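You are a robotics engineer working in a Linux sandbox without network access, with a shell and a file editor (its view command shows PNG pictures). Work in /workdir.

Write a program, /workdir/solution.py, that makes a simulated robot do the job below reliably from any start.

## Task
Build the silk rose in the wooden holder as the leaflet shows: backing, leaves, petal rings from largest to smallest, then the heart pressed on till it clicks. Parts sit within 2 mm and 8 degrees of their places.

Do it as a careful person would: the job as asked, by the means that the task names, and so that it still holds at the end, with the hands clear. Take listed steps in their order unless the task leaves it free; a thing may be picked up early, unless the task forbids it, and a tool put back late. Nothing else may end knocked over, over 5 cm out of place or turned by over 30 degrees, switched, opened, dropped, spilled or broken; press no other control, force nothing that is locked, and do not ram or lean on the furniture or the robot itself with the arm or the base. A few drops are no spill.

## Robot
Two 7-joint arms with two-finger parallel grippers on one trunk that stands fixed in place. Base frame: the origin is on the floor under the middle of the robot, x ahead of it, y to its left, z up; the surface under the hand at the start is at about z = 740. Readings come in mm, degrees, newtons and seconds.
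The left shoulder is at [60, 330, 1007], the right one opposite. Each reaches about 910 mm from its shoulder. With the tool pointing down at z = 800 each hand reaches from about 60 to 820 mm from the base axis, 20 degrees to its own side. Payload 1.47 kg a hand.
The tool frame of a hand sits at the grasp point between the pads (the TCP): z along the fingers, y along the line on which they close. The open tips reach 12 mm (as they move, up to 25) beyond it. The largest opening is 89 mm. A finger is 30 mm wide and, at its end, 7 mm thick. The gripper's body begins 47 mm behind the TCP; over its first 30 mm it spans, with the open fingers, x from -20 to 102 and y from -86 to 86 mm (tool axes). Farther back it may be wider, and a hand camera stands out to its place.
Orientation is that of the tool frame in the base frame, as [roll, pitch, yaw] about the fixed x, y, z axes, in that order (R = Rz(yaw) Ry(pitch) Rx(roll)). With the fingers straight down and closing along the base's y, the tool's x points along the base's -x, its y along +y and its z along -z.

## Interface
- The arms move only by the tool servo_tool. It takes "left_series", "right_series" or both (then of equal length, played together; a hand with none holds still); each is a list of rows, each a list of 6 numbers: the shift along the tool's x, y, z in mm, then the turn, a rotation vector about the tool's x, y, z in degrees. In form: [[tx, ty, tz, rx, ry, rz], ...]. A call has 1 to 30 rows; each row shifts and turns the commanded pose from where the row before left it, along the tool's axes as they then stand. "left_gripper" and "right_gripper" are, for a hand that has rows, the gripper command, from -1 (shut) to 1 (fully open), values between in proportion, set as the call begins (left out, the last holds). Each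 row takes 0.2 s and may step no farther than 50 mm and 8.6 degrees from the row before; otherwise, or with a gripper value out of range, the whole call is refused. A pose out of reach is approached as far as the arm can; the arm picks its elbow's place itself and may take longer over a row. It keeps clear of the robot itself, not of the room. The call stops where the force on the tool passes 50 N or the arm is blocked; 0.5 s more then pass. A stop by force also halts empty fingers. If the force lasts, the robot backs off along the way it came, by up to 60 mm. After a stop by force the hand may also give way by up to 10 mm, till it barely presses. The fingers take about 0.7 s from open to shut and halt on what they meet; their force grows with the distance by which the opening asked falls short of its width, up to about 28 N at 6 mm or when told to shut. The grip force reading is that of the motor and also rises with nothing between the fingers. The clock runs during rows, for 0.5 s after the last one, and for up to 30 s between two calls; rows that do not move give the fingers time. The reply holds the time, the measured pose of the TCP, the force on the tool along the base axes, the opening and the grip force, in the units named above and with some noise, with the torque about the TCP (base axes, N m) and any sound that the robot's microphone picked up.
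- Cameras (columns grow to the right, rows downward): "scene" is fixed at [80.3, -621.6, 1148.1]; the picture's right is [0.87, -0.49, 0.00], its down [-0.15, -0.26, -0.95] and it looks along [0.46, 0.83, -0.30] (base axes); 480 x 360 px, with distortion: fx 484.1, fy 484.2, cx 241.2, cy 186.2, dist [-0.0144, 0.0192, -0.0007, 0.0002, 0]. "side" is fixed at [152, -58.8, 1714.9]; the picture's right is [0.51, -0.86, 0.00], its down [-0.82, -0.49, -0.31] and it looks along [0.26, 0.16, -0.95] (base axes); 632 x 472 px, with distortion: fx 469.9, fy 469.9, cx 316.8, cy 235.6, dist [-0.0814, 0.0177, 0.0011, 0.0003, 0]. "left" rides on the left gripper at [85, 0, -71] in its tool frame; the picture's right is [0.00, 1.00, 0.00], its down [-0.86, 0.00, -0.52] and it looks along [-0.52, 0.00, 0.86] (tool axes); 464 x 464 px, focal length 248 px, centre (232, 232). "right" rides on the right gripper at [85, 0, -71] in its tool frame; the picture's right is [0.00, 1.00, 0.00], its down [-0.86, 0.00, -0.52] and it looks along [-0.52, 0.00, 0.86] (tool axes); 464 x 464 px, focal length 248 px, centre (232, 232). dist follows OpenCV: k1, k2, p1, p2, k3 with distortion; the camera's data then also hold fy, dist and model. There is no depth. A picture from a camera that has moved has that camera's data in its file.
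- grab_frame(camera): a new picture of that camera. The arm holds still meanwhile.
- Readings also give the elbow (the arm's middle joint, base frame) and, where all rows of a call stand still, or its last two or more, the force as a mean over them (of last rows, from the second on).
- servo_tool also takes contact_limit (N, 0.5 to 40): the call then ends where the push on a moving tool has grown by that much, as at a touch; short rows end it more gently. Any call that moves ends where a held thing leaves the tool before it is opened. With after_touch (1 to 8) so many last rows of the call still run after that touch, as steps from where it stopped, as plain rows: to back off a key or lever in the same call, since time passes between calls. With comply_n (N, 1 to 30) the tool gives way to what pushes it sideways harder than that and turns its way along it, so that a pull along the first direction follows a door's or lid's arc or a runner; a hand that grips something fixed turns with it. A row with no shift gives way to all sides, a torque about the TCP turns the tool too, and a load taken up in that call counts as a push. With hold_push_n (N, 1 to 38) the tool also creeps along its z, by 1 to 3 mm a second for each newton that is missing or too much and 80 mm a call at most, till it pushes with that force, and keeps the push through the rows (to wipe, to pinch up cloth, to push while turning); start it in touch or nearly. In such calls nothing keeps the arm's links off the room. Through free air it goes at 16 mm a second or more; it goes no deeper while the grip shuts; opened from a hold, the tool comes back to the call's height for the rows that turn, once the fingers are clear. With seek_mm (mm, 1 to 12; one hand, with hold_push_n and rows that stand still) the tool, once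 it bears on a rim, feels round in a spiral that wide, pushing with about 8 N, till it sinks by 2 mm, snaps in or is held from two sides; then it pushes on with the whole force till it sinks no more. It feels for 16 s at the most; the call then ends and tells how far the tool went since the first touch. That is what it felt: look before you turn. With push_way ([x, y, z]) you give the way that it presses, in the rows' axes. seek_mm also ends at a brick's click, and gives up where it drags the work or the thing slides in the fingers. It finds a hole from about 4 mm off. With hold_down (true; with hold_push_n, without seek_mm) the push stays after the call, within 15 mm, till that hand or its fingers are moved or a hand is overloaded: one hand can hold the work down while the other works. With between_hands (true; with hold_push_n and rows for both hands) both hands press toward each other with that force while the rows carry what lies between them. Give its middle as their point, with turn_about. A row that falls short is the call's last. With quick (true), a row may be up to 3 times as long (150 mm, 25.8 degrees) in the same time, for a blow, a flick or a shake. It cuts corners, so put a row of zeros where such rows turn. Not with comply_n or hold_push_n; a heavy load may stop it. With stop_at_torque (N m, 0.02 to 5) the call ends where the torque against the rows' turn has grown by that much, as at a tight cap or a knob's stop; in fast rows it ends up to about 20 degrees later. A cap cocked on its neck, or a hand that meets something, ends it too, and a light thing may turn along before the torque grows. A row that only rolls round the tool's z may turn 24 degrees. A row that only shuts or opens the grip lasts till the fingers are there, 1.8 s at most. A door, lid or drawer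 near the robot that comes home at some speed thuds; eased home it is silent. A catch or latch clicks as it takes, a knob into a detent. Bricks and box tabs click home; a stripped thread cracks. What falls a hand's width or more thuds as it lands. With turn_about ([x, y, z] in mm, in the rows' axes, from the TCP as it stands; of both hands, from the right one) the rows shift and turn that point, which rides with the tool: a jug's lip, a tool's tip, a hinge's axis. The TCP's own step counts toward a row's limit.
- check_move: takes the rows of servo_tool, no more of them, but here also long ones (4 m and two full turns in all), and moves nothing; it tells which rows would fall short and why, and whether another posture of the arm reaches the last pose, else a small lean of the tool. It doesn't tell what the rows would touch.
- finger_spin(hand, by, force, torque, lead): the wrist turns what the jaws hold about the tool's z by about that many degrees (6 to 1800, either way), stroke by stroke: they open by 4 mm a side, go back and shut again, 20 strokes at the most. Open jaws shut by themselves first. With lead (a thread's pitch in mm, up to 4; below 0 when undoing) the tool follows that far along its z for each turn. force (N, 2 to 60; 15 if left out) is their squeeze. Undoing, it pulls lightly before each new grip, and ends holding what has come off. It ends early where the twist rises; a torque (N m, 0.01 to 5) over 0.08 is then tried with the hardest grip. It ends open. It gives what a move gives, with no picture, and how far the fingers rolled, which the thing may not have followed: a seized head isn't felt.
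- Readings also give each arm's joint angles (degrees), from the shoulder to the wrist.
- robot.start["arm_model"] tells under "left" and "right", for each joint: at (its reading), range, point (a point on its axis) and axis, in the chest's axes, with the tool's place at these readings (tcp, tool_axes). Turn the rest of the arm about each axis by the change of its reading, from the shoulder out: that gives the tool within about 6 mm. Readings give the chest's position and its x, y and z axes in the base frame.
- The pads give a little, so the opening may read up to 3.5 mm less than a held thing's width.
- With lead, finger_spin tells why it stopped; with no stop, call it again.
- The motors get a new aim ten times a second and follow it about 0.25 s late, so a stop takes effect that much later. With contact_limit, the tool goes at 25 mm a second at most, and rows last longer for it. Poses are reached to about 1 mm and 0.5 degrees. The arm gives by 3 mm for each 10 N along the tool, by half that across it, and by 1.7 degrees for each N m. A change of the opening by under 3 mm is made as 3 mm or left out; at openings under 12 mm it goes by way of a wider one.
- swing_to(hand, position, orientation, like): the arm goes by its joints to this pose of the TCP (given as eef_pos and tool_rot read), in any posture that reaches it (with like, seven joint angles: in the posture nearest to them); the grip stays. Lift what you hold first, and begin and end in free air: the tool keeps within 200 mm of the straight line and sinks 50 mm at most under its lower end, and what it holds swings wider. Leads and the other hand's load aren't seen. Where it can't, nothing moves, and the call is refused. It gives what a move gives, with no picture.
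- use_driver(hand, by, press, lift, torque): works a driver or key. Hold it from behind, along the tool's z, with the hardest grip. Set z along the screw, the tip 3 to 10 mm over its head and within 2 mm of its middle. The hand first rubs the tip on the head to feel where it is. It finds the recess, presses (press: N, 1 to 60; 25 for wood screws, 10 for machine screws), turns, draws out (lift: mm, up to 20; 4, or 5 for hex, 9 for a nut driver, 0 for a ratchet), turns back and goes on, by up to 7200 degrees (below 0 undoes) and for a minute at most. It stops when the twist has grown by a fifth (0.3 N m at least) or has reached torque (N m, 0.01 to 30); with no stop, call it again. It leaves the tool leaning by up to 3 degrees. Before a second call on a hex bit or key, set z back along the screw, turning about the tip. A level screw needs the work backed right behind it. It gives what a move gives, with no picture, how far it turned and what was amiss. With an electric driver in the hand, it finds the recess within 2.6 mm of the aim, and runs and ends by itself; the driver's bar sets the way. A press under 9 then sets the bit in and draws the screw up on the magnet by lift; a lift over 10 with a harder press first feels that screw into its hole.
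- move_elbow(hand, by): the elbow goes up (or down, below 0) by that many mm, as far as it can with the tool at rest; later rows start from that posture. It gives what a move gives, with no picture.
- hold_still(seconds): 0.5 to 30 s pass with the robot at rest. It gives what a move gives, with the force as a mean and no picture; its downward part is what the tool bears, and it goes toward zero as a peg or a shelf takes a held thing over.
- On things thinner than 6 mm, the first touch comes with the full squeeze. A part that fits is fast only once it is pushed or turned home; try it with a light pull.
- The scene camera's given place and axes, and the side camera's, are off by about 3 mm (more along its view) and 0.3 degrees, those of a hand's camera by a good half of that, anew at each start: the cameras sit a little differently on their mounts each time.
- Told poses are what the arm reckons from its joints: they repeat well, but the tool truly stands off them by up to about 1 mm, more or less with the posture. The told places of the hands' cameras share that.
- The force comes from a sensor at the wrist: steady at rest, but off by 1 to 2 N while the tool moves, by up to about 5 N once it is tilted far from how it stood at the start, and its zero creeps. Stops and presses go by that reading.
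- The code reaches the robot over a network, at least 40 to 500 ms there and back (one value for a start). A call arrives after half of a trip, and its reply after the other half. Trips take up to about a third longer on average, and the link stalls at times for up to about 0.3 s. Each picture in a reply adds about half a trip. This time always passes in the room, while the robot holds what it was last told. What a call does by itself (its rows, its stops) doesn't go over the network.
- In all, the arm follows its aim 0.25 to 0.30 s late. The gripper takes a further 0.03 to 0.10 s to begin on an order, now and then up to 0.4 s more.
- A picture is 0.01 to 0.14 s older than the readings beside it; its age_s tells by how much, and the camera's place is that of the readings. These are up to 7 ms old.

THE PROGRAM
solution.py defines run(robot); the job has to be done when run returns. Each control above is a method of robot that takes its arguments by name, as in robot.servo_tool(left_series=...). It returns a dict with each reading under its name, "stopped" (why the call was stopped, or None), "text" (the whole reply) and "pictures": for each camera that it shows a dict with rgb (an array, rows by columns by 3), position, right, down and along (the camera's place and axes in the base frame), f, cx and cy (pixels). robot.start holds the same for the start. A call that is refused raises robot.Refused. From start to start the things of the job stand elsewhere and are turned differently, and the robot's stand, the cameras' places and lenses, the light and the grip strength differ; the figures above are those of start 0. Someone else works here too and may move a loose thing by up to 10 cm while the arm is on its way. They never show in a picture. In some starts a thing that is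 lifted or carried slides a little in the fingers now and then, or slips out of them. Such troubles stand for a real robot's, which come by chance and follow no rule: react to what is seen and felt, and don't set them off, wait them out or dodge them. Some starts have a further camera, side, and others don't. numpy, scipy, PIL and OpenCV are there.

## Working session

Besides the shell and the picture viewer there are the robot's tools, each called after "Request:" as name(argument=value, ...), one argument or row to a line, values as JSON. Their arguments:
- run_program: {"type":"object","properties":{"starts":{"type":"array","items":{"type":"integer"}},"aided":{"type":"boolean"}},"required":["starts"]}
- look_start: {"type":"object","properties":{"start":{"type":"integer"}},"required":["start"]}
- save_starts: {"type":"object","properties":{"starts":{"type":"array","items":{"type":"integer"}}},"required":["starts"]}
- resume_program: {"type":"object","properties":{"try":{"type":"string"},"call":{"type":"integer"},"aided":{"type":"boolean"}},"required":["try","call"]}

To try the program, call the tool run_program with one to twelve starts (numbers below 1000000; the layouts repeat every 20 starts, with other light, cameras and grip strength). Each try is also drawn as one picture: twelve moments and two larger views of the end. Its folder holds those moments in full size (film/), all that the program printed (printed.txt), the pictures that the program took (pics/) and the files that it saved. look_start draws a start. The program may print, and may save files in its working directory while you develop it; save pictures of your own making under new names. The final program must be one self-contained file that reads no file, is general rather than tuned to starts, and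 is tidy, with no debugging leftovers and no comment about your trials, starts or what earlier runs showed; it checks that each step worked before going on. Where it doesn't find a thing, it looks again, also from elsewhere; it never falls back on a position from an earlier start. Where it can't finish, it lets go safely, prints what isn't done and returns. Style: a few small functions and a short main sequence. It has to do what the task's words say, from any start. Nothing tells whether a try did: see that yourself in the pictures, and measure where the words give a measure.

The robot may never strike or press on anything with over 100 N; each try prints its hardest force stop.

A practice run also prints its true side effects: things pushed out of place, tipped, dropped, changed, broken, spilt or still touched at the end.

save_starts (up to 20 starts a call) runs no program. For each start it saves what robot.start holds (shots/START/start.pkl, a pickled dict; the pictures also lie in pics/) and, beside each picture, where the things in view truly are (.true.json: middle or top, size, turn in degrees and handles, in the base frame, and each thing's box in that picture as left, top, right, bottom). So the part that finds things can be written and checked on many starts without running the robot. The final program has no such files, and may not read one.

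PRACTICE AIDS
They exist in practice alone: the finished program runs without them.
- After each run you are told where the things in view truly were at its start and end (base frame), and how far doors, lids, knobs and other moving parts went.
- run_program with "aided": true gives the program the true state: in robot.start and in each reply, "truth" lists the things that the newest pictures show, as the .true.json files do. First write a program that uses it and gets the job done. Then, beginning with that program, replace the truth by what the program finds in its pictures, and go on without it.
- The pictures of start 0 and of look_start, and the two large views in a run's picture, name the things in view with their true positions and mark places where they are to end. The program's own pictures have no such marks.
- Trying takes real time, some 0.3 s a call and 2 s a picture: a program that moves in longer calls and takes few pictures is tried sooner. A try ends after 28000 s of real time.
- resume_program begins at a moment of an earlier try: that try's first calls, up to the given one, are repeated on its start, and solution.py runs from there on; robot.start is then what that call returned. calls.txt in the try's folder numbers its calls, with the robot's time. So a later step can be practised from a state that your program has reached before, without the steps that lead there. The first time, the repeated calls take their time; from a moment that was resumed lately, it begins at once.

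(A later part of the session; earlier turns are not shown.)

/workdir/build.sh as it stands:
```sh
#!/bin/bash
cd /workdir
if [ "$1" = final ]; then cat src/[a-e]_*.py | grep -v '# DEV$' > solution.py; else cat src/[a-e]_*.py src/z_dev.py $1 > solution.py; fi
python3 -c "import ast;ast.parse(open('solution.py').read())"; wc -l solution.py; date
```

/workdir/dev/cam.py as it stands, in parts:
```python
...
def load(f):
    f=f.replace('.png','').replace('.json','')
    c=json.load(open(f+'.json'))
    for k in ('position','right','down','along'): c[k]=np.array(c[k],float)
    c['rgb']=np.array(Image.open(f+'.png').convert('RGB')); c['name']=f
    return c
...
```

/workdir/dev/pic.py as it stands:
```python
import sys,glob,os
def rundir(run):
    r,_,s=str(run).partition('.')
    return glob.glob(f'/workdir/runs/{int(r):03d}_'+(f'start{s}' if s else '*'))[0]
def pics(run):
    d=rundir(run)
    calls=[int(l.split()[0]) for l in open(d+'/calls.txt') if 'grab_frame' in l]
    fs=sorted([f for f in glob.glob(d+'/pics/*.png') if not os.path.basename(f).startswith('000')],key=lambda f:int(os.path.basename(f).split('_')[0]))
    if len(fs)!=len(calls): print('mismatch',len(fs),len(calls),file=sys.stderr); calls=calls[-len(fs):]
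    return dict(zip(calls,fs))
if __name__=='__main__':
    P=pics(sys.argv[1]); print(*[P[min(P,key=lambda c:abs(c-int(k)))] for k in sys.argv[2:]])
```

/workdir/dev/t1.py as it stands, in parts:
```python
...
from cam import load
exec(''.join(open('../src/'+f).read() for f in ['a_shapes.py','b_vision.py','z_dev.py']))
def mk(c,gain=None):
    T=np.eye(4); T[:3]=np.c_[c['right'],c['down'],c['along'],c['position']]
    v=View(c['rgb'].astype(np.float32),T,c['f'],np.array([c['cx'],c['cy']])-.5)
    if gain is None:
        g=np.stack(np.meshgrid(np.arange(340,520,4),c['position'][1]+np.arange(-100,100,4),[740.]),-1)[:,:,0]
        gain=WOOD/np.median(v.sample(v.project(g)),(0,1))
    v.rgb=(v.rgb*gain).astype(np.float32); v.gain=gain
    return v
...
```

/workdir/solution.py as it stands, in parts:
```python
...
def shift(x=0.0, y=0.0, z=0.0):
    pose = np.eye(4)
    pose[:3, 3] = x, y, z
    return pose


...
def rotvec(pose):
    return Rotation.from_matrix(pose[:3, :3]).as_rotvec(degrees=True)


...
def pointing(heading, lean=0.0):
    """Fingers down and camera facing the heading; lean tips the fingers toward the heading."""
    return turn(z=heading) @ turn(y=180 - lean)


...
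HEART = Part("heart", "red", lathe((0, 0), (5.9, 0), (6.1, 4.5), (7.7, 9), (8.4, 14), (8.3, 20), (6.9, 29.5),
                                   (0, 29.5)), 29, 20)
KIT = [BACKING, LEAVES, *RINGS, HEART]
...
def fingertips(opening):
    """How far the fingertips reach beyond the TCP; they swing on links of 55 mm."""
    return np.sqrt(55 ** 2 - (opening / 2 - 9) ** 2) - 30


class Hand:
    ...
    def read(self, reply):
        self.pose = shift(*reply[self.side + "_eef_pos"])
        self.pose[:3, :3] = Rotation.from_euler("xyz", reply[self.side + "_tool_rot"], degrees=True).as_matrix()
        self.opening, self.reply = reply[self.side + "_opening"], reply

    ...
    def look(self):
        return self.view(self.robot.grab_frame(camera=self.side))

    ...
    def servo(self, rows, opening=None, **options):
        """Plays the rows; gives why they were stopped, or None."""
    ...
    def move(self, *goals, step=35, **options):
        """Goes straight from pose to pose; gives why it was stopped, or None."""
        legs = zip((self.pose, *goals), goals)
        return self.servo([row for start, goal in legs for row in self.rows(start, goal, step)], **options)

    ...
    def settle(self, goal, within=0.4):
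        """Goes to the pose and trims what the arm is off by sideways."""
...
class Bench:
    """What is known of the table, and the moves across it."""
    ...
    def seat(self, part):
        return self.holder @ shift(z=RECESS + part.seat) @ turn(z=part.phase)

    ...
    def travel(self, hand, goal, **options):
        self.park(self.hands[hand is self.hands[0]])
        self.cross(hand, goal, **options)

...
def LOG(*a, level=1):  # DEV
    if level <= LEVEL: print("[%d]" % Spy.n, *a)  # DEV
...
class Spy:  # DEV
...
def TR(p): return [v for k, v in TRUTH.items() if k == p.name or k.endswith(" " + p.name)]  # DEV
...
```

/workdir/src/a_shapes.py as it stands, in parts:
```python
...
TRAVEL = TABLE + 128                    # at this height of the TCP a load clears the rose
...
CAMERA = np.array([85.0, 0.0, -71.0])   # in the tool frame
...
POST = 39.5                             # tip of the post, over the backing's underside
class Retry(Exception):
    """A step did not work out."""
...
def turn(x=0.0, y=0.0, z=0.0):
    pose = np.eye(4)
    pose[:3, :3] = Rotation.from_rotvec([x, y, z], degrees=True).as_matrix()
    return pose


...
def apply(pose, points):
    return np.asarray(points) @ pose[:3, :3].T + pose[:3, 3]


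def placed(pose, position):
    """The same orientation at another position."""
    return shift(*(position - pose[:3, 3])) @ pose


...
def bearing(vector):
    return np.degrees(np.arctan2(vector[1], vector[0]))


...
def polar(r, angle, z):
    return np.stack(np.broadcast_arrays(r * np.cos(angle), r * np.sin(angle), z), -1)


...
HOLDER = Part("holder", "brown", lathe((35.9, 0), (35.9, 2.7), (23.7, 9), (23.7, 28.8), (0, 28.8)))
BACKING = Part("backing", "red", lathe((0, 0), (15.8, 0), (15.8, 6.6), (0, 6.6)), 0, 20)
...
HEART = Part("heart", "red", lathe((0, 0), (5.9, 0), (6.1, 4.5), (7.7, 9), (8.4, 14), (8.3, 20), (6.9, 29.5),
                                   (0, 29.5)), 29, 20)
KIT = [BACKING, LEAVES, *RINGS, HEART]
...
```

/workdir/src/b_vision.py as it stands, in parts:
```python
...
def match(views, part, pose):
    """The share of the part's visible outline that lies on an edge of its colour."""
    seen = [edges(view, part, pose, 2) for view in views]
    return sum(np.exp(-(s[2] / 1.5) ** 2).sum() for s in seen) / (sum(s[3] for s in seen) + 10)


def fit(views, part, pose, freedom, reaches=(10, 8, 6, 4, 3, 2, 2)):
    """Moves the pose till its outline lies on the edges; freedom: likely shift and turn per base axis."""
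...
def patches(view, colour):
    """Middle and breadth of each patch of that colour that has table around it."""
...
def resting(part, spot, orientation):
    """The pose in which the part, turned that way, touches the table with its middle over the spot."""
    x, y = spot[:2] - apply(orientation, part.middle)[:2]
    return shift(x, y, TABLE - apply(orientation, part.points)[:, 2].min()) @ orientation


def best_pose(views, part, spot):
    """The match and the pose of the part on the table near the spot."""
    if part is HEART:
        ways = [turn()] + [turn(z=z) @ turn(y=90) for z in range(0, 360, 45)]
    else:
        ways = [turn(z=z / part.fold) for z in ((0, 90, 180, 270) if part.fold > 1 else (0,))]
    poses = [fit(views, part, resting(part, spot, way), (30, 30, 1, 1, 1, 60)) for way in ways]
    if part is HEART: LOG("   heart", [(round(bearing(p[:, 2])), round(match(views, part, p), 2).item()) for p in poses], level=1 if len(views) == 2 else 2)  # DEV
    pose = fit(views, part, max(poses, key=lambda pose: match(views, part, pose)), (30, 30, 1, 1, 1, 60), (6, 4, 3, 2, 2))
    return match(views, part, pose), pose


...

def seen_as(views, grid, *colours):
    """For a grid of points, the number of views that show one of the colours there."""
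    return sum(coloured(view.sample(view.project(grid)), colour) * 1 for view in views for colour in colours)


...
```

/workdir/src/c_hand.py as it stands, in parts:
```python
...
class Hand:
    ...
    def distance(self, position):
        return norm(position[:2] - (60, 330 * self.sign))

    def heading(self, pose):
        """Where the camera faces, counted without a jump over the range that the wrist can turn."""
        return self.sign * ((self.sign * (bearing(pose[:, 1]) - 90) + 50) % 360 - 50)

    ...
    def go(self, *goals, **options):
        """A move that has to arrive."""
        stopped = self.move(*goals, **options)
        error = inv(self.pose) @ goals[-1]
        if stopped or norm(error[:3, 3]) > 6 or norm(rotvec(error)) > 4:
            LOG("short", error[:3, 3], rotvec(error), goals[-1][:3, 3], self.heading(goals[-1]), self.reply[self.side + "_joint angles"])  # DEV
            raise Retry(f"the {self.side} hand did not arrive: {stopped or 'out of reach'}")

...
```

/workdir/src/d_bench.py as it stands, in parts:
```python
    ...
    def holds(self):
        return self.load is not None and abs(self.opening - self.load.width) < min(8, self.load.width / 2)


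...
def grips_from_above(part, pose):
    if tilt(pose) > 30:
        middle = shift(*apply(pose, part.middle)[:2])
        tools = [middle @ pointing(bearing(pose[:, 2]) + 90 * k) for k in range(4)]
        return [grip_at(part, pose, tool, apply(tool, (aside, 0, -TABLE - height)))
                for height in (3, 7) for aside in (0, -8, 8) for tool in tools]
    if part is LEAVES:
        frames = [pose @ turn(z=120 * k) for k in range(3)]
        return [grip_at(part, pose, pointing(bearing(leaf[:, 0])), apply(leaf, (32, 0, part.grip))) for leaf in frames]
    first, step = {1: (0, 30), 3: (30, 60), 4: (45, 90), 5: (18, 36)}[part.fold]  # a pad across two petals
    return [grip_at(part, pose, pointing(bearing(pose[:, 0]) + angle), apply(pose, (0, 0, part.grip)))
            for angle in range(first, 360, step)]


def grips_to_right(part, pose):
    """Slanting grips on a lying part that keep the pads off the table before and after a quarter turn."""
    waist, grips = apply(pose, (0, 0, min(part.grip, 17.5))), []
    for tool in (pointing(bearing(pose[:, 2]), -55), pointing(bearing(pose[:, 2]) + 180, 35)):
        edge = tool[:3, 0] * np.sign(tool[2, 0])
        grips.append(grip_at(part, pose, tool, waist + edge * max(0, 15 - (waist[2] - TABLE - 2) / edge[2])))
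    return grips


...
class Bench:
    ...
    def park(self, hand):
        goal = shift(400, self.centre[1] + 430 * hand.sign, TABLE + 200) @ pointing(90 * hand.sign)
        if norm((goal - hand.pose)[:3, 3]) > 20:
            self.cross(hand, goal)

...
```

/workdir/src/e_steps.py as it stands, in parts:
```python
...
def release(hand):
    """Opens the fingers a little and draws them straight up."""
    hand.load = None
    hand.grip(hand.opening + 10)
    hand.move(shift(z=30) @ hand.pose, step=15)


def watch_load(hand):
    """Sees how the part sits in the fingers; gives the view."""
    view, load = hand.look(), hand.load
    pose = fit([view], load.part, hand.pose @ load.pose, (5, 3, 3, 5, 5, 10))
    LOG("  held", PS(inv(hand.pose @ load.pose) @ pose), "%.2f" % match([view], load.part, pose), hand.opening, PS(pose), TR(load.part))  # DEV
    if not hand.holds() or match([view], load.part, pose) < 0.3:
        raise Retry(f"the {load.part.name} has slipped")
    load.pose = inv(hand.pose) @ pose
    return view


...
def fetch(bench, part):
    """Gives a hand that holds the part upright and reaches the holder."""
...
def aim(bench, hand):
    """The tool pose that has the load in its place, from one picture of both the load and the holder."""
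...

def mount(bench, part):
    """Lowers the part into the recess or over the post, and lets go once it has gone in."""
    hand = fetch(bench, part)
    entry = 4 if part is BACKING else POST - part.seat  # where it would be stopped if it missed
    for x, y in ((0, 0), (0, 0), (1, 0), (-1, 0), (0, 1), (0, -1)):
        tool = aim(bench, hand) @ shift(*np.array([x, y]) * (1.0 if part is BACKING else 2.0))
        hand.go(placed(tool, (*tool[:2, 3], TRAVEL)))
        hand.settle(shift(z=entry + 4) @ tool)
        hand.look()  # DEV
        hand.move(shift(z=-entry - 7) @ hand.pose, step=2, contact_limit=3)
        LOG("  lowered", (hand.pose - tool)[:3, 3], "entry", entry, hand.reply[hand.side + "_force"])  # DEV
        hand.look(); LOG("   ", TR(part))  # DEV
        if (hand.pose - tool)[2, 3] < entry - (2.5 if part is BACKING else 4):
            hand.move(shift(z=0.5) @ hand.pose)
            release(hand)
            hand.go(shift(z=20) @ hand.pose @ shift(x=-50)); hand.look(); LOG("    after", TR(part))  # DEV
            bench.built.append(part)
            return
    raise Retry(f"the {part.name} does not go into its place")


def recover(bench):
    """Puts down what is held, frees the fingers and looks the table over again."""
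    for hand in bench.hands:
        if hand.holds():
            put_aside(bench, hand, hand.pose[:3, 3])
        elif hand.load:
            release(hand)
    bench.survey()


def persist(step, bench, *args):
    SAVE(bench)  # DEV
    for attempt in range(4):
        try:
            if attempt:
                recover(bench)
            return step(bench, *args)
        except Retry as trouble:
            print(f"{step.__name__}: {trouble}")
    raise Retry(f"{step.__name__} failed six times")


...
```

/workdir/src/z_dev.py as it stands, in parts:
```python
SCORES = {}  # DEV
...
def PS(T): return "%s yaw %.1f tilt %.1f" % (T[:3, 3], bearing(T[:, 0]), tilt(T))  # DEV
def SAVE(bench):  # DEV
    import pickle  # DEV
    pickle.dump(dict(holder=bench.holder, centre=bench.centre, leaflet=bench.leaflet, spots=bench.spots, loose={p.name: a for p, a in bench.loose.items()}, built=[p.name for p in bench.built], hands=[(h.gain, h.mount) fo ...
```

View /workdir/v/a.jpg

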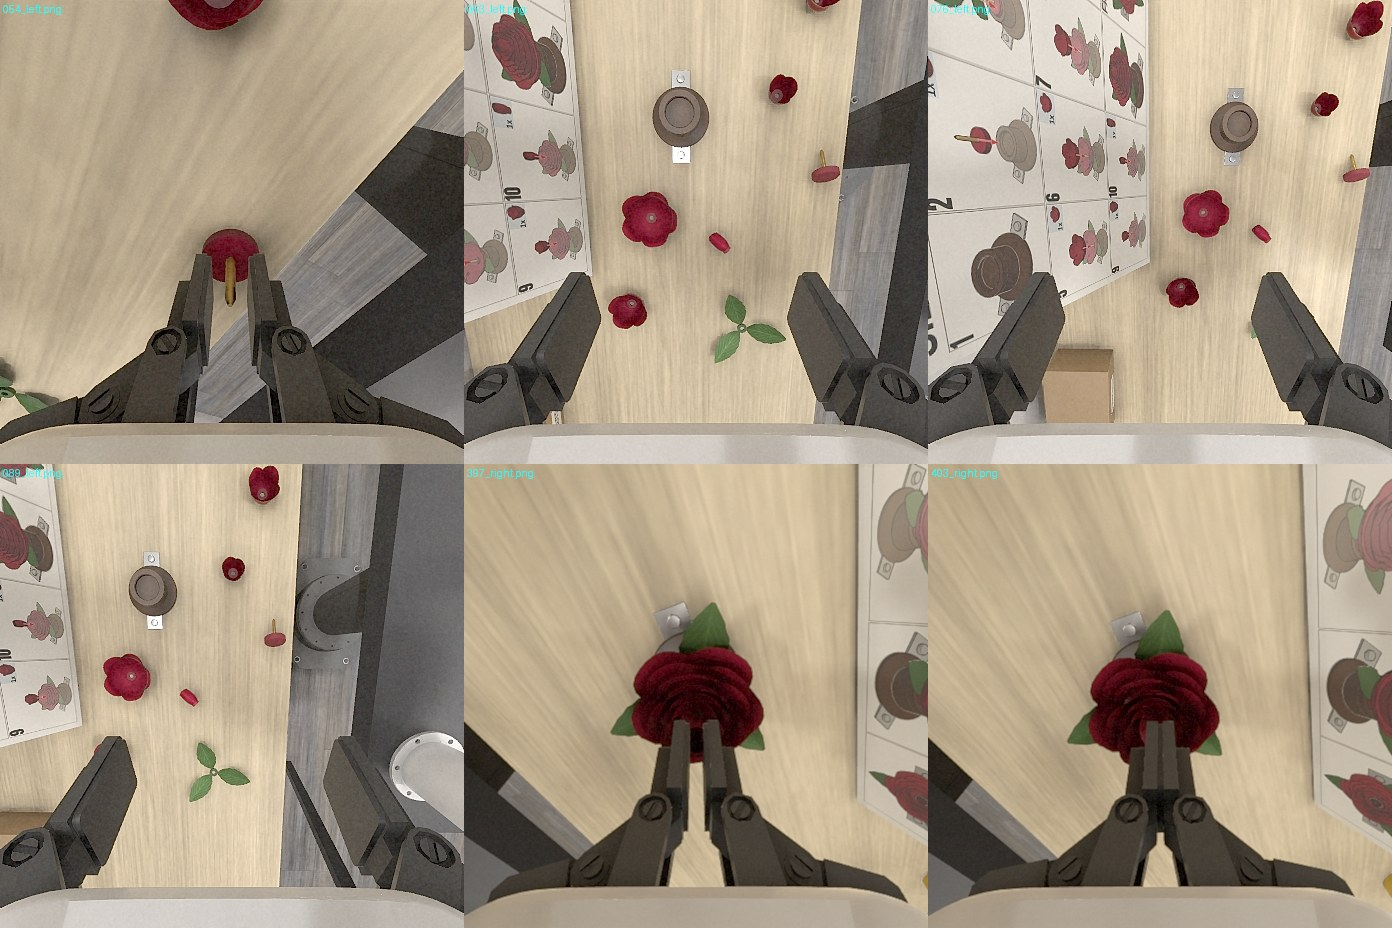

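```bash
cd /workdir && sed -n '1,32p' runs/009_start1/printed.txt | cut -c1-170; grep -A12 "^\[90\]" runs/009_start3/printed.txt | cut -c1-170;  grep -h cal runs/009_start3/printed.txt; grep -hE "lowered|after" runs/009_start{0,1,3}/printed.txt | cut -c1-150
cat > dev/resume.py <<'E'
# usage: resume.py RUN.START STATECALL body.py  -> builds solution.py whose run restores the bench and runs the body
import sys,pickle,base64,subprocess,textwrap
from pic import rundir
d=pickle.load(open(rundir(sys.argv[1])+f'/state_{sys.argv[2]}.pkl','rb'))
open('/tmp/extra.py','w').write(f'''
def run(robot):
    import pickle, base64
    robot = Spy(robot); Spy.n = {sys.argv[4] if len(sys.argv)>4 else sys.argv[2]}
    d = pickle.loads(base64.b64decode({base64.b64encode(pickle.dumps(d))!r}))
    names = {{p.name: p for p in KIT}}
    bench = Bench.__new__(Bench); bench.hands = []; bench.robot = robot
    for side, (gain, mnt) in zip(("left", "right"), d.pop("hands")):
        h = Hand.__new__(Hand); h.robot, h.side, h.sign, h.gain, h.mount, h.load = robot, side, 1 if side == "left" else -1, gain, mnt, None
        h.read(robot.start); bench.hands.append(h)
    bench.__dict__.update(d)
    bench.loose = {{names[k]: v for k, v in d["loose"].items()}}; bench.built = [names[k] for k in d["built"]]
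'''+textwrap.indent(open(sys.argv[3]).read(),'    '))
subprocess.run(['/workdir/build.sh','/tmp/extra.py'])
E
cat > /tmp/b.py <<'E'
hand = bench.hands[1]
top = bench.seat(HEART) @ shift(z=31 + fingertips(0)) @ pointing(110 * hand.sign)
bench.travel(hand, shift(z=12) @ top, opening=0); hand.settle(shift(z=8) @ top)
hand.move(shift(z=-12) @ hand.pose, step=1, contact_limit=2); LOG("touch", (hand.pose - top)[:3, 3], hand.reply[hand.side + "_force"])
touch = hand.pose
for f in (4, 8, 12, 16, 20, 24, 28, 32, 36, 38):
    err = (inv(hand.pose) @ touch)[:2, 3]
    hand.servo([[*err, 0, 0, 0, 0]] + [[0] * 6] * 4, hold_push_n=f, hold_down=True)
    LOG("press", f, (hand.pose - top)[:3, 3], rotvec(inv(top) @ hand.pose), hand.reply[hand.side + "_force"], hand.reply.get("heard"))
    hand.look(); LOG("      ", (hand.pose - top)[:3, 3], hand.reply[hand.side + "_force"], TR(HEART))
hand.move(shift(z=50) @ top); hand.look(); LOG(TR(HEART))
E
python3 dev/resume.py 9.0 346 /tmp/b.py
```

```text
[11] survey missing [] low 0.58
[11] holder [518.5  -0.7 740. ] yaw 0.0 tilt 0.0 leaflet [[ 657.9 -202.7  740. ]
 [ 802.6  213.3 1001. ]] 380
[20] cal left [-1.6 -0.8  1.9] [518.2  -0.5 740. ] yaw 0.0 tilt 0.0 0.85
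[29] cal right [-1.1  0.2  1.8] [518.   -0.4 740. ] yaw 0.0 tilt 0.0 0.90
[29] clear away heart 8
[35]    heart [(51, 0.39), (30, 0.78), (31, 0.78), (32, 0.78), (-152, 0.91), (-151, 0.91), (-151, 0.91), (-151, 0.91), (28, 0.68)]
[35]    heart [(157, 0.3), (4, 0.45), (9, 0.41), (123, 0.4), (127, 0.41), (-175, 0.49), (-170, 0.48), (-52, 0.44), (-49, 0.48)]
[35]    heart [(-13, 0.3), (-30, 0.16), (45, 0.12), (106, 0.21), (122, 0.19), (158, 0.14), (-94, 0.16), (-78, 0.17), (-58, 0.17)]
[35] heart [585.7  66.9 748.6] yaw 78.2 tilt 90.1 0.91 moved 29 [([571.0, 60.0, 750.0], -151.0, 92, [739.0, 761.0])]
[39]   there? 25 [-0.4  0.2 -0. ] 0.53
[41]   there? 0 [-0.5 -0.   0.1] 0.37
[42]   grip left head 209 room 16 width 17.8 19.5
[45]   laid [531.5 116.5 749.2] yaw 78.2 tilt 90.1 head 209 0.7
[51]    heart [(-21, 0.23), (28, 0.74), (29, 0.73), (30, 0.75), (-154, 0.89), (-153, 0.9), (-153, 0.89), (-153, 0.89), (23, 0.72)]
[51]    heart [(143, 0.42), (51, 0.31), (70, 0.52), (80, 0.57), (158, 0.26), (84, 0.56), (-105, 0.5), (-98, 0.53), (-80, 0.35)]
[51] backing [600.9 120.8 739.7] yaw 1.7 tilt 0.0 0.88 moved 0 [([599.0, 121.0, 760.0], 177.0, 0, [740.0, 779.0])]
[54]   there? 25 [-0.4  0.   0. ] 0.86
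[56]   there? 0 [-0.4  0.3  0.1] 0.61
[57]   grip left head 122 room 15 width 5.4 4.7
[60]   held [0.7 0.5 0.3] yaw -0.0 tilt 0.1 0.51 4.7 [474.8  73.5 824.1] yaw -0.1 tilt 0.5 [([474.0, 74.0, 844.0], 175.0, 1, [824.0, 864.0])]
[60]   aim [ 0.4 -0.2]
[65]   lowered [0.1 0.8 2.8] entry 4 [-0.3, 0.5, -0.2]
[66]     [([518.0, 1.0, 788.0], 175.0, 0, [768.0, 808.0])]
[68]   held [ 0.1 -0.1 -0. ] yaw -0.0 tilt 0.2 0.50 4.7 [475.3  72.7 824.1] yaw -0.2 tilt 0.4 [([474.0, 73.0, 844.0], 174.0, 0, [824.0, 864.0])]
[68]   aim [ 0.5 -0.4]
[77]   lowered [0.4 0.3 3.5] entry 4 [-0.3, 0.4, 0.1]
[78]     [([518.0, 0.0, 788.0], 174.0, 0, [768.0, 808.0])]
[80]   held [ 0.2 -0.3 -0.1] yaw 0.0 tilt 0.2 0.51 4.7 [475.   72.4 823.3] yaw -0.1 tilt 0.8 [([474.0, 73.0, 843.0], 174.0, 0, [823.0, 863.0])]
[80]   aim [ 0.6 -0.5]
[84]   lowered [-0.3  0.3  3.2] entry 4 [-0.2, 0.8, 0.3]
[85]     [([517.0, -1.0, 788.0], 174.0, 0, [768.0, 808.0])]
[90]   held [ 0.3 -0.2  0.3] yaw 0.3 tilt 0.5 0.43 4.8 [373.9 122.6 823.1] yaw 2.3 tilt 0.7 [([374.0, 122.0, 843.0], -105.0, 0, [823.0, 863.0])]
[90]   aim [-0.   0.7]
[96]   lowered [-0.1 -0.1  2.6] entry 4 [-0.2, 0.2, -0.1]
[97]     [([417.0, 51.0, 787.0], -105.0, 0, [768.0, 807.0])]
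[99]   held [ 0.  -0.   0.2] yaw 0.0 tilt 0.3 0.40 4.8 [373.4 122.3 824. ] yaw 2.3 tilt 1.0 [([373.0, 122.0, 844.0], -105.0, 0, [824.0, 863.0])]
[99]   aim [-0.1  0.6]
[108]   lowered [ 0.5 -0.2  0.1] entry 4 [-0.2, 0.3, 0.5]
[109]     [([418.0, 51.0, 785.0], -105.0, 0, [765.0, 805.0])]
[114]     after [([418.0, 51.0, 785.0], -105.0, 0, [765.0, 805.0])]
[118] leaf collar [288.2 344.9 740.1] yaw 77.6 tilt 0.1 0.68 moved 0 [([291.0, 359.0, 747.0], 167.0, 0, [740.0, 755.0])]
[121]   there? 25 [-0.2 -0.2  0.4] 0.62
[123]   there? 0 [ 0.2 -0.3  0.5] 0.57
[124]   grip left head 78 room 60 width 30.9 28.8
[127]   held [-0.3  0.6 -0.2] yaw 0.6 tilt 0.4 0.71 28.8 [452.3 114.4 841.6] yaw 62.5 tilt 0.9 [([459.0, 127.0, 848.0], 152.0, 1, [840.0, 856.0])]
[21] cal left [-1.2 -0.1 -0.3] [417.4  51.  740. ] yaw 2.0 tilt 0.0 0.71
[30] cal right [ 1.8 -0.6 -0.6] [417.7  50.2 740. ] yaw 2.0 tilt 0.0 0.75
[83]   lowered [-0.2 -0.4 -0.2] entry 4 [0.3, 0.0, 1.0]
[89]     after [([517.0, 100.0, 785.0], -107.0, 0, [765.0, 805.0])]
[111]   lowered [ 0.3  0.4 -1.2] entry 31.5 [0.1, -0.3, 0.7]
[117]     after [([525.0, 88.0, 780.0], 31.0, 0, [773.0, 788.0])]
[140]   lowered [ 0.9 -0.8  0. ] entry 28.5 [-0.2, -0.2, 0.4]
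[146]     after [([517.0, 100.0, 786.0], -92.0, 0, [776.0, 795.0])]
[165]   lowered [ 0.  -0.2  5.2] entry 25.5 [0.1, -0.2, 0.8]
[171]     after [([517.0, 101.0, 791.0], -162.0, 0, [779.0, 803.0])]
[193]   lowered [ 0.1 -0.5  6.1] entry 22.5 [0.5, -0.1, 0.9]
[199]     after [([517.0, 100.0, 795.0], 129.0, 0, [782.0, 808.0])]
[217]   lowered [ 0.1 -0.2  7.3] entry 19.5 [0.1, -0.7, 1.1]
[223]     after [([517.0, 100.0, 799.0], 97.0, 0, [785.0, 813.0])]
[243]   lowered [0.7 0.2 5.9] entry 16.5 [-0.4, -0.1, 0.4]
[249]     after [([517.0, 101.0, 802.0], -91.0, 0, [788.0, 816.0])]
[266]   lowered [ 0. -0.  7.] entry 13.5 [-0.8, -0.1, 0.6]
[272]     after [([517.0, 101.0, 805.0], 151.0, 0, [791.0, 818.0])]
[340]   lowered [ 0.5 -0.   3.2] entry 10.5 [-0.2, 0.2, 0.5]
[346]     after [([517.0, 99.0, 813.0], 31.0, 0, [797.0, 829.0])]
[65]   lowered [0.1 0.8 2.8] entry 4 [-0.3, 0.5, -0.2]
[77]   lowered [0.4 0.3 3.5] entry 4 [-0.3, 0.4, 0.1]
[84]   lowered [-0.3  0.3  3.2] entry 4 [-0.2, 0.8, 0.3]
[94]   lowered [-0.4  0.2 -0.1] entry 4 [-0.3, 0.6, 0.7]
[100]     after [([517.0, 1.0, 785.0], 174.0, 0, [765.0, 805.0])]
[118]   lowered [ 0.5 -0.1 -0.7] entry 31.5 [-0.5, 0.6, 0.1]
[124]     after [([503.0, 1.0, 780.0], -90.0, 0, [773.0, 788.0])]
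[145]   lowered [ 0.5 -0.4 -0.4] entry 28.5 [-0.1, 0.0, 0.6]
[151]     after [([517.0, -1.0, 786.0], -19.0, 0, [776.0, 795.0])]
[170]   lowered [-0.4 -0.1  7.5] entry 25.5 [-0.4, 0.6, -0.1]
[176]     after [([518.0, 0.0, 791.0], 127.0, 0, [779.0, 803.0])]
[194]   lowered [-0.6  0.6  8.4] entry 22.5 [-0.6, 0.7, 0.5]
[200]     after [([517.0, -1.0, 795.0], 127.0, 0, [782.0, 808.0])]
[218]   lowered [-0.   0.   7.9] entry 19.5 [0.2, 0.5, 0.2]
[224]     after [([518.0, 2.0, 799.0], -91.0, 0, [785.0, 813.0])]
[243]   lowered [0.1 0.1 8.9] entry 16.5 [0.3, -0.2, 0.6]
[249]     after [([518.0, 0.0, 802.0], 1.0, 0, [788.0, 816.0])]
[270]   lowered [0.3 0.5 7.2] entry 13.5 [-0.3, -0.1, 0.6]
[276]     after [([517.0, 0.0, 805.0], -89.0, 0, [791.0, 818.0])]
[328]   lowered [ 0.9 -0.4  3.2] entry 10.5 [-0.2, 0.5, 0.1]
[334]     after [([518.0, 0.0, 813.0], -88.0, 0, [797.0, 829.0])]
[96]   lowered [-0.1 -0.1  2.6] entry 4 [-0.2, 0.2, -0.1]
[108]   lowered [ 0.5 -0.2  0.1] entry 4 [-0.2, 0.3, 0.5]
[114]     after [([418.0, 51.0, 785.0], -105.0, 0, [765.0, 805.0])]
[136]   lowered [ 0.4 -0.2 -0.4] entry 31.5 [-0.1, 0.0, 0.3]
[142]     after [([425.0, 64.0, 780.0], 152.0, 0, [773.0, 788.0])]
[162]   lowered [-0.5 -0.2 -0.9] entry 28.5 [0.3, -0.1, 1.4]
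[168]     after [([417.0, 51.0, 786.0], -160.0, 0, [776.0, 795.0])]
[194]   lowered [ 0.3 -0.6  5.4] entry 25.5 [-0.4, 0.1, 0.2]
[200]     after [([418.0, 50.0, 791.0], -16.0, 0, [779.0, 803.0])]
[223]   lowered [ 0.4 -0.1  6.7] entry 22.5 [-0.1, -0.2, 0.6]
[229]     after [([417.0, 51.0, 795.0], 57.0, 0, [782.0, 808.0])]
[250]   lowered [-0.   0.1  6.3] entry 19.5 [0.2, 0.2, 1.3]
[256]     after [([417.0, 50.0, 799.0], 2.0, 0, [785.0, 813.0])]
[274]   lowered [-0.2 -0.5  7.3] entry 16.5 [0.0, 0.1, 1.3]
[280]     after [([417.0, 50.0, 802.0], -177.0, 0, [788.0, 816.0])]
[298]   lowered [0.2 0.3 6.4] entry 13.5 [-0.4, -0.1, 0.7]
[304]     after [([417.0, 50.0, 805.0], -87.0, 0, [791.0, 818.0])]
[356]   lowered [0.5 0.  3.1] entry 10.5 [0.2, 0.0, 1.5]
[362]     after [([417.0, 50.0, 813.0], -114.0, 0, [797.0, 829.0])]
905 solution.py
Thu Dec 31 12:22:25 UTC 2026
```

Request:
resume_program(
  try="009_start0",
  call=346,
  aided=true,
)

```text
start 0: the program ran to its end; ended at 663 s after 29 calls; force stops 0; side effects: none; picture: runs/010_start0/film.png
truly, at the start (base frame, mm): brooch backing middle [581.0, 116.0, 760.0], turned -103.0 degrees; leaf collar middle [398.0, 362.0, 747.0], turned 36.0 degrees; largest petal ring middle [517.0, -104.0, 750.0], turned -103.0 degrees; large petal ring middle [540.0, 285.0, 752.0], turned 175.0 degrees; medium petal ring middle [428.0, 69.0, 753.0], turned 155.0 degrees; smallish petal ring middle [578.0, 391.0, 754.0], turned 70.0 degrees; small petal ring middle [348.0, -31.0, 754.0], turned -145.0 degrees; smallest petal ring middle [414.0, -26.0, 753.0], turned -165.0 degrees; rose heart middle [580.0, 34.0, 750.0], turned 18.0 degrees; leaflet middle [736.0, 99.0, 873.0], turned -91.0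 degrees
truly, at the end (base frame, mm): brooch backing middle [518.0, 100.0, 785.0], turned -106.0 degrees; leaf collar middle [526.0, 88.0, 780.0], turned 32.0 degrees; largest petal ring middle [517.0, 101.0, 785.0], turned -91.0 degrees; large petal ring middle [517.0, 101.0, 791.0], turned -161.0 degrees; medium petal ring middle [518.0, 100.0, 795.0], turned 129.0 degrees; smallish petal ring middle [518.0, 100.0, 799.0], turned 97.0 degrees; small petal ring middle [517.0, 101.0, 802.0], turned -91.0 degrees; smallest petal ring middle [517.0, 101.0, 805.0], turned 151.0 degrees; rose heart middle [518.0, 100.0, 812.0], turned 31.0 degrees; leaflet middle [736.0, 99.0, 873.0], turned -91.0 degrees; brown stock box middle [762.0, 550.0, 769.0], turned -91.0 degrees
[353] touch [ 0.  -0.1  3.5] [-0.4, 0.2, 0.5]
[354] press 4 [0.4 0.6 3.3] [-0.3  0.3  0. ] [-0.9, 0.1, 4.0] None
[355]        [0.4 0.6 3.3] [-0.9, 0.1, 4.0] [([517.0, 100.0, 813.0], 31.0, 1, [796.0, 829.0])]
[356] press 8 [0.7 0.4 3.2] [-0.4  0.5  0. ] [-0.7, 0.3, 7.5] None
[357]        [0.7 0.4 3.2] [-0.7, 0.3, 7.5] [([518.0, 100.0, 812.0], 31.0, 0, [796.0, 829.0])]
[358]    ! ['heard: snap']
[358] press 12 [0.6 0.7 2.2] [-0.5  0.8  0. ] [-1.1, -0.3, 11.2] snap
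[359]        [0.6 0.7 2.2] [-1.1, -0.3, 11.2] [([518.0, 100.0, 811.0], 31.0, 1, [795.0, 827.0])]
[360] press 16 [1.  0.7 2.1] [-0.6  1.  -0.1] [-1.5, -0.3, 15.4] None
[361]        [1.  0.7 2.1] [-1.5, -0.3, 15.4] [([518.0, 100.0, 811.0], 31.0, 0, [795.0, 827.0])]
[362] press 20 [1.1 1.  2. ] [-0.6  1.3 -0.1] [-2.6, -0.7, 20.5] None
[363]        [1.1 1.  2. ] [-2.6, -0.7, 20.5] [([518.0, 101.0, 811.0], 31.0, 1, [795.0, 827.0])]
[364] press 24 [0.9 1.  2. ] [-0.8  1.5  0. ] [-2.0, -1.0, 24.2] None
[365]        [0.9 1.  2. ] [-2.0, -1.0, 24.2] [([518.0, 101.0, 811.0], 31.0, 1, [795.0, 827.0])]
[366] press 28 [0.8 0.6 1.9] [-0.9  1.8 -0.1] [-1.7, 0.2, 27.7] None
[367]        [0.8 0.6 1.9] [-1.7, 0.2, 27.7] [([518.0, 101.0, 811.0], 31.0, 0, [795.0, 827.0])]
[368] press 32 [1.  0.8 1.9] [-0.9  1.9 -0.1] [-3.4, -1.1, 33.5] None
[369]        [1.  0.8 1.9] [-3.4, -1.1, 33.5] [([518.0, 101.0, 811.0], 31.0, 1, [795.0, 827.0])]
[370] press 36 [0.5 0.5 1.8] [-1.1  2.2 -0.1] [-1.9, -0.3, 36.1] None
[371]        [0.5 0.5 1.8] [-1.9, -0.3, 36.1] [([518.0, 101.0, 811.0], 31.0, 0, [795.0, 827.0])]
[372] press 38 [0.6 0.6 1.8] [-1.1  2.2 -0.1] [-2.2, -1.0, 37.5] None
[373]        [0.6 0.6 1.8] [-2.2, -1.0, 37.5] [([518.0, 101.0, 811.0], 31.0, 0, [795.0, 827.0])]
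[375] [([518.0, 100.0, 812.0], 31.0, 0, [796.0, 828.0])]
```

```bash
cd /workdir && ls runs/009_start1/*.pkl | head -20; cat > /tmp/b.py <<'E'
hand = bench.hands[0]
p0 = hand.pose
LOG(hand.reply["text"])
for dx, dy in ((0, 0), (1.5, 0), (-3, -1), (0, -3), (1, 1.5)):
    if dx or dy:
        hand.move(shift(z=8) @ hand.pose); hand.settle(shift(dx, dy, 4) @ p0)
        hand.move(shift(z=-10) @ hand.pose, step=2, contact_limit=3)
    LOG("touch", (hand.pose - p0)[:3, 3], hand.reply["left_force"], hand.reply["left_torque"], hand.reply["time"])
    hand.servo(np.zeros((4, 6)), hold_push_n=8, seek_mm=4)
    LOG("seek", (hand.pose - p0)[:3, 3], hand.reply["left_force"], hand.reply["left_torque"], hand.reply["time"], hand.reply["stopped"])
    hand.look(); LOG(TR(BACKING))
E
python3 dev/resume.py 9.1 47 /tmp/b.py 65
```

```text
runs/009_start1/state_0.pkl
runs/009_start1/state_100.pkl
runs/009_start1/state_11.pkl
runs/009_start1/state_124.pkl
runs/009_start1/state_151.pkl
runs/009_start1/state_176.pkl
runs/009_start1/state_20.pkl
runs/009_start1/state_200.pkl
runs/009_start1/state_224.pkl
runs/009_start1/state_249.pkl
runs/009_start1/state_276.pkl
runs/009_start1/state_29.pkl
runs/009_start1/state_334.pkl
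runs/009_start1/state_47.pkl
905 solution.py
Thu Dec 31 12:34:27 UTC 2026
```

Request:
resume_program(
  try="009_start1",
  call=65,
  aided=true,
)

```text
start 1: the program crashed; ended at 188 s after 30 calls; force stops 0; side effects: rb backing is still touched; picture: runs/011_start1/film.png
truly, at the start (base frame, mm): brooch backing middle [599.0, 121.0, 760.0], turned 177.0 degrees; leaf collar middle [420.0, 317.0, 747.0], turned -77.0 degrees; largest petal ring middle [545.0, -334.0, 750.0], turned -51.0 degrees; large petal ring middle [415.0, 89.0, 752.0], turned 132.0 degrees; medium petal ring middle [428.0, -261.0, 753.0], turned 93.0 degrees; smallish petal ring middle [634.0, 311.0, 754.0], turned -115.0 degrees; small petal ring middle [584.0, -86.0, 754.0], turned 23.0 degrees; smallest petal ring middle [353.0, -75.0, 753.0], turned -53.0 degrees; rose heart middle [571.0, 60.0, 750.0], turned -151.0 degrees; leaflet middle [746.0, 10.0, 873.0], turned -89.0 degrees
truly, at the end (base frame, mm): brooch backing middle [525.0, 8.0, 794.0], turned 178.0 degrees; leaf collar middle [420.0, 317.0, 747.0], turned -77.0 degrees; largest petal ring middle [545.0, -334.0, 750.0], turned -51.0 degrees; large petal ring middle [415.0, 89.0, 752.0], turned 132.0 degrees; medium petal ring middle [428.0, -261.0, 753.0], turned 93.0 degrees; smallish petal ring middle [634.0, 311.0, 754.0], turned -115.0 degrees; small petal ring middle [584.0, -86.0, 754.0], turned 23.0 degrees; smallest petal ring middle [353.0, -75.0, 753.0], turned -53.0 degrees; rose heart middle [517.0, 107.0, 750.0], turned -73.0 degrees; leaflet middle [746.0, 10.0, 873.0], turned -89.0 degrees; large yellow ribbon reel middle [762.0, -450.0, 753.0], turned -70.0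 degrees
7.5, 59.1, -100.0]
right_elbow: [-1.2, -346.2, 1297.9]
left joints allow a turn about the tool's z of: [180.0, -230.0]
chest position: [0.0, 0.2, 1007.0]
chest axes: [[1.0, 0.0, 0.0], [0.0, 1.0, 0.0], [0.0, 0.0, 1.0]]
stopped in row 5 (left hand): the force on the tool changed by as much as was asked; the commanded pose now lies on the row's line, as far along as the tool got
[65] touch [0. 0. 0.] [-0.3, 0.5, -0.2] [-0.09, -0.01, -0.01] 132.4
[66]    ! ['the left tool went since the first touch: [-2.6, 0.5, 0.4]', 'stopped in row 4 (left hand): it sank and bears again, or is held from two sides; the commanded pose is now th']
[66] seek [-2.6  0.  -2.6] [0.4, 0.2, 0.1] [-0.07, 0.01, -0.02] 140.0 stopped in row 4 (left hand): it sank and bears again, or is held from two sides; the commanded pose is now the measured one
[67] [([516.0, 0.0, 785.0], 176.0, 2, [765.0, 806.0])]
[78] touch [ 0.8 -0.5  0.6] [-0.3, 0.7, 0.3] [-0.1, -0.01, -0.02] 149.4
[79]    ! ['the left tool went since the first touch: [-3.2, 0.7, -4.0]', 'stopped in row 4 (left hand): it sank and bears again, or is held from two sides; the commanded pose is now th']
[79] seek [-2.1  0.1 -3.2] [-0.4, 0.8, 0.9] [-0.07, -0.02, -0.02] 158.4 stopped in row 4 (left hand): it sank and bears again, or is held from two sides; the commanded pose is now the measured one
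[80] [([516.0, 1.0, 785.0], 176.0, 2, [765.0, 806.0])]
[91] touch [-2.6 -0.7  0.6] [1.1, 0.9, 0.3] [-0.06, -0.08, 0.0] 168.0
[92]    ! ['the left tool went since the first touch: [1.4, 1.3, -0.5]']
[92] seek [-0.2  1.  -4.1] [-8.7, -7.9, 11.4] [-0.24, 0.22, 0.0] 185.6 None
[93] [([517.0, 1.0, 785.0], -178.0, 1, [765.0, 805.0])]
[95] short [ 5.2 11.6  0.5] [-0.9  1.   0.9] [518.3  -3.2 815.9] 120.40034906709093 [33.3, 28.8, 2.1, 103.7, -3.2, 47.9, -21.4]
Traceback (most recent call last):
  File "solution.py", line 900, in run
    hand.move(shift(z=8) @ hand.pose); hand.settle(shift(dx, dy, 4) @ p0)
                                       ~~~~~~~~~~~^^^^^^^^^^^^^^^^^^^^^^^
  File "solution.py", line 442, in settle
    self.go(goal)
    ~~~~~~~^^^^^^
  File "solution.py", line 438, in go
    raise Retry(f"the {self.side} hand did not arrive: {stopped or 'out of reach'}")
<run_path>.Retry: the left hand did not arrive: out of reach
```

```bash
cd /workdir && cat > dev/ed.py <<'E'
def sub(f,a,b):
    f='/workdir/src/'+f; s=open(f).read(); assert s.count(a)==1,(f,a,s.count(a)); open(f,'w').write(s.replace(a,b))
def block(f,start,end,new):
    f='/workdir/src/'+f; s=open(f).read(); i=s.index(start); j=s.index(end,i+1) if end else len(s); open(f,'w').write(s[:i]+new+s[j:])
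A,B,C,D,E='a_shapes.py','b_vision.py','c_hand.py','d_bench.py','e_steps.py'
E
cd dev && python3 - <<'X'
from ed import *
sub(A,'(0, 29.5)), 29, 20)','(0, 29.5)), 31, 20)')
block(B,'def best_pose','def seen_as','''def ways_to_lie(part, fallen):
    """Orientations to try: those in which the part is laid out, or those that it may have after a fall."""
    spins = [turn(z=z / part.fold) for z in range(0, 360, 90 if part.fold > 1 else 360)]
    tipped = [turn(z=z) @ turn(y={HEART: 90, BACKING: 112}.get(part, 70)) @ spin
              for z in range(0, 360, 45) for spin in spins[::2]]
    if part is HEART:
        return [turn(y=180)] if fallen else spins + tipped
    if not fallen:
        return spins
    return tipped * (part.radius < 30) + [turn(y=180) @ spin for spin in spins] * (part is not BACKING)


def best_pose(views, part, spot, fallen):
    """The match and the pose of the part on the table near the spot."""
    freedom = (30, 30, 2, 10, 10, 60) if fallen else (30, 30, 1, 1, 1, 60)
    poses = [fit(views, part, resting(part, spot, way), freedom) for way in ways_to_lie(part, fallen)]
    pose = fit(views, part, max(poses, key=lambda pose: match(views, part, pose)), freedom, (6, 4, 3, 2, 2))
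    return match(views, part, pose), pose


def occupied(spot, found):
    return any(norm((spot - apply(pose, part.middle))[:2]) < 20 for part, pose in found.items())


def assign(guesses, least):
    """Gives each part its best guess that no better guess stands in the way of."""
    found = {}
    for part, score, pose in sorted(guesses, key=lambda guess: -guess[1]):
        if score > least and part not in found and not occupied(apply(pose, part.middle), found):
            found[part] = pose
            SCORES[part] = score  # DEV
    return found


def identify(views, parts):
    """The poses of those of the parts that the views show on the table."""
    seen = [(colour, *patch) for colour in {part.colour for part in parts}
            for view in views for patch in patches(view, colour)]
    guesses = []
    for fallen in (False, True):
        sure = assign(guesses, 0.8)
        for part in parts:
            tried, narrowest = [], part.radius * (0.4 if fallen else 1.3)
            for colour, spot, breadth in seen * (part not in sure and not (fallen and part is HOLDER)):
                likely = colour == part.colour and narrowest < breadth < 2.4 * part.radius + 8
                if likely and not occupied(spot, sure) and all(norm(spot - other) > 10 for other in tried):
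                    tried.append(spot)
                    guesses.append((part, *best_pose(views, part, spot, fallen)))
                    LOG("guess", fallen, part.name, round(guesses[-1][1], 2), PS(guesses[-1][2]), level=2)  # DEV
    return assign(guesses, 0.5)


''')
sub(B,"tipped * (part.radius < 30)","tipped * int(part.radius < 30)")
sub(D,"pointing(bearing(pose[:, 2]) + 90 * k) for k in range(4)]","pointing(bearing(pose[:, 2]) + angle) for angle in range(0, 360, 90 if part is HEART else 180)]")
sub(D,"apply(pose, (0, 0, min(part.grip, 17.5))), []","apply(pose, (0, 0, 0 if part is BACKING else min(part.grip, 17.5))), []")
sub(E,"hand.pose @ load.pose, (5, 3, 3, 5, 5, 10))","hand.pose @ load.pose, (5, 3, 3, 5, 5, 30), (10, 10, 8, 6, 4, 4, 3, 3, 2, 2))")
block(E,'def mount','def recover','''def lower(hand, tool, spread):
    """Lowers the load at the aim, then round about it; tells whether it has gone in."""
    entry = 3 if hand.load.part is BACKING else POST - hand.load.part.seat  # where a miss would stop it
    for x, y, z in [(0, 0, entry + 4), *polar(spread, np.radians([0, 180, 60, 240, 120, 300]), entry + 4)]:
        hand.settle(shift(x, y, z) @ tool)
        hand.move(shift(z=-z) @ hand.pose, step=2, contact_limit=3)
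        LOG("  lowered", (hand.pose - tool)[:3, 3], "entry", entry, hand.reply[hand.side + "_force"])  # DEV
        if not hand.holds():
            raise Retry(f"the {hand.load.part.name} has slipped")
        if (hand.pose - tool)[2, 3] < max(entry / 2, entry - 4):
            return True
    return False


def mount(bench, part):
    """Sets the part into the recess or over the post, and lets go once it has gone in."""
    hand = fetch(bench, part)
    for spread in (1.2, 1.8, 2.6):
        tool = aim(bench, hand)
        hand.go(placed(tool, (*tool[:2, 3], TRAVEL)))
        if lower(hand, tool, spread):
            break
    else:
        raise Retry(f"the {part.name} does not go into its place")
    hand.look(); LOG("   ", TR(part))  # DEV
    hand.move(shift(z=0.5) @ hand.pose)
    release(hand)
    hand.go(shift(*bench.centre, TRAVEL + 10) @ pointing(hand.heading(hand.pose)) @ shift(x=-CAMERA[0])); hand.look(); LOG("    after", TR(part))  # DEV
    bench.built.append(part)


def press_heart(bench):
    """Presses ever harder till the heart clicks, and undoes the arm's sideways give as it goes."""
    hand = min(bench.hands, key=lambda hand: hand.distance(bench.centre))
    top = bench.seat(HEART) @ shift(z=32 + fingertips(0)) @ pointing(110 * hand.sign)
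    bench.travel(hand, shift(z=15) @ top, opening=0)
    hand.settle(shift(z=15) @ top)
    hand.move(shift(z=-19) @ hand.pose, step=1, contact_limit=2)
    touch = hand.pose
    for force in range(5, 39, 3):
        hand.servo([[*(inv(hand.pose) @ touch)[:2, 3], 0, 0, 0, 0], *np.zeros((4, 6))], hold_push_n=force, hold_down=True)
        clicked = any(sound in str(hand.reply.get("heard")) for sound in ("snap", "click"))
        if clicked:
            break
    LOG("pressed", force, (touch - top)[:3, 3], (hand.pose - top)[:3, 3])  # DEV
    hand.move(shift(z=40) @ top, step=10)
    hand.look(); LOG("    after", TR(HEART))  # DEV
    if not clicked:
        raise Retry("the heart has not clicked")


''')
block(E,'    SAVE(bench)\n    hand = min',None,'''    persist(press_heart, bench)
    for hand in bench.hands:
        bench.park(hand)
    LOG("DONE")  # DEV
''')
X
cat > t2.py <<'E'
# usage: t2.py RUN.START level calls...   -> identify on those pictures
import sys,pickle,glob,time
from t1 import *
import t1
from pic import pics,rundir
def views(run,calls):
    P=pics(run); st=sorted(glob.glob(rundir(run)+'/state_*.pkl'),key=lambda f:int(f.split('_')[-1][:-4]))[-1]
    H=dict(zip(('left','right'),pickle.load(open(st,'rb'))['hands'])); V=[]
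    for c in calls:
        f=P[min(P,key=lambda k:abs(k-c))]; side='left' if 'left' in f else 'right'
        v=mk(load(f[:-4]),H[side][0]); Rc=np.array([[0,-.857,-.515],[1,0,0],[0,-.515,.857]])
        v.tool=v.camera@inv(np.r_[np.c_[Rc,CAMERA],[[0,0,0,1]]]); v.camera[:3,3]+=v.tool[:3,:3]@H[side][1]; v.file=f; V.append(v)
    return V
if __name__=='__main__':
    t1.LEVEL=int(sys.argv[2]); a,b=map(int,sys.argv[3:5]); cs=[c for c in pics(sys.argv[1]) if a<=c<=b]
    V=views(sys.argv[1],cs); t=time.time()
    for p,at in identify(V,KIT).items(): print(p.name,PS(at),apply(at,(0,0,20)),round(bearing(at[:,2])),'%.2f'%SCORES[p])
    print(cs,time.time()-t)
E
export OMP_NUM_THREADS=1; python3 t2.py 9.2 2 45 55 | grep -v "guess False"
```

```text
[0] guess True backing 0.47 [360.4 -73.3 758. ] yaw 49.2 tilt 117.0
[0] guess True backing 0.71 [396.8  25.5 757.5] yaw 56.2 tilt 127.1
[0] guess True backing 0.77 [333.7 123.7 756.1] yaw 96.7 tilt 117.0
[0] guess True backing 0.29 [553.1 200.4 757.2] yaw -83.5 tilt 112.4
[0] guess True backing 0.26 [551.9 155.8 757.5] yaw 80.9 tilt 116.8
[0] guess True backing 0.45 [339.9 -82.6 757.1] yaw 178.5 tilt 107.8
[0] guess True leaf collar 0.53 [429.8 347.4 752.5] yaw 169.5 tilt 165.4
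[0] guess True leaf collar 0.21 [ 779.6 -577.9  755.1] yaw 23.5 tilt 171.0
[0] guess True large petal ring 0.16 [408.2  -0.5 761.6] yaw -166.7 tilt 159.0
[0] guess True large petal ring 0.14 [338.   96.8 761.1] yaw 128.0 tilt 177.6
[0] guess True large petal ring 0.31 [560.6 185.5 763. ] yaw 104.7 tilt 173.0
[0] guess True large petal ring 0.29 [560.6 180.3 763.3] yaw 175.9 tilt 173.5
[0] guess True large petal ring 0.12 [359.6 -65.3 760.8] yaw 159.0 tilt 168.0
[0] guess True small petal ring 0.7 [347.4 -95.8 749.9] yaw 54.4 tilt 64.3
[0] guess True small petal ring 0.45 [407.5  16.5 752.8] yaw -141.9 tilt 77.1
[0] guess True small petal ring 0.27 [329.  107.7 765.8] yaw 149.5 tilt 172.9
[0] guess True small petal ring 0.27 [544.4 210.9 750.2] yaw 17.6 tilt 66.3
[0] guess True small petal ring 0.27 [540.1 150.1 750.2] yaw 116.1 tilt 65.4
[0] guess True small petal ring 0.71 [346.6 -95.1 749.7] yaw 65.6 tilt 62.0
[0] guess True smallest petal ring 0.47 [364.3 -67.4 750.2] yaw -63.0 tilt 77.5
[0] guess True smallest petal ring 0.67 [380.2  20.1 747.4] yaw 11.5 tilt 60.0
[0] guess True smallest petal ring 0.36 [332.2 101.5 746.7] yaw 84.2 tilt 66.9
[0] guess True smallest petal ring 0.23 [566.3 211.1 747.9] yaw -62.6 tilt 65.3
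[0] guess True smallest petal ring 0.27 [560.3 170.7 747.3] yaw -122.9 tilt 68.2
[0] guess True smallest petal ring 0.41 [343.2 -71.6 747.7] yaw 22.0 tilt 66.4
medium petal ring [ 507.2 -171.1  739.7] yaw 53.1 tilt 0.1 [ 507.2 -171.1  759.7] 10 0.91
largest petal ring [ 626.5 -264.6  739.2] yaw 78.1 tilt 0.7 [ 626.8 -264.6  759.2] -16 0.88
smallish petal ring [591.3 305.5 739.8] yaw 59.3 tilt 0.1 [591.2 305.5 759.8] 177 0.86
heart [453.6 221.9 748.8] yaw -179.9 tilt 90.0 [468.3 208.3 748.8] -43 0.83
large petal ring [559.1 178.4 740.1] yaw 32.8 tilt 0.1 [559.1 178.5 760.1] 73 0.77
backing [333.7 123.7 756.1] yaw 96.7 tilt 117.0 [334.1 105.8 747. ] -89 0.77
leaf collar [428.2 345.7 739.5] yaw 50.4 tilt 0.2 [428.1 345.8 759.5] 105 0.75
small petal ring [358.9 -78.7 739.6] yaw 52.1 tilt 0.1 [358.8 -78.7 759.6] -120 0.74
smallest petal ring [398.1  25.1 741.4] yaw 77.9 tilt 0.1 [398.1  25.1 761.4] -162 0.70
[48, 50, 53, 55] 32.73660445213318
```

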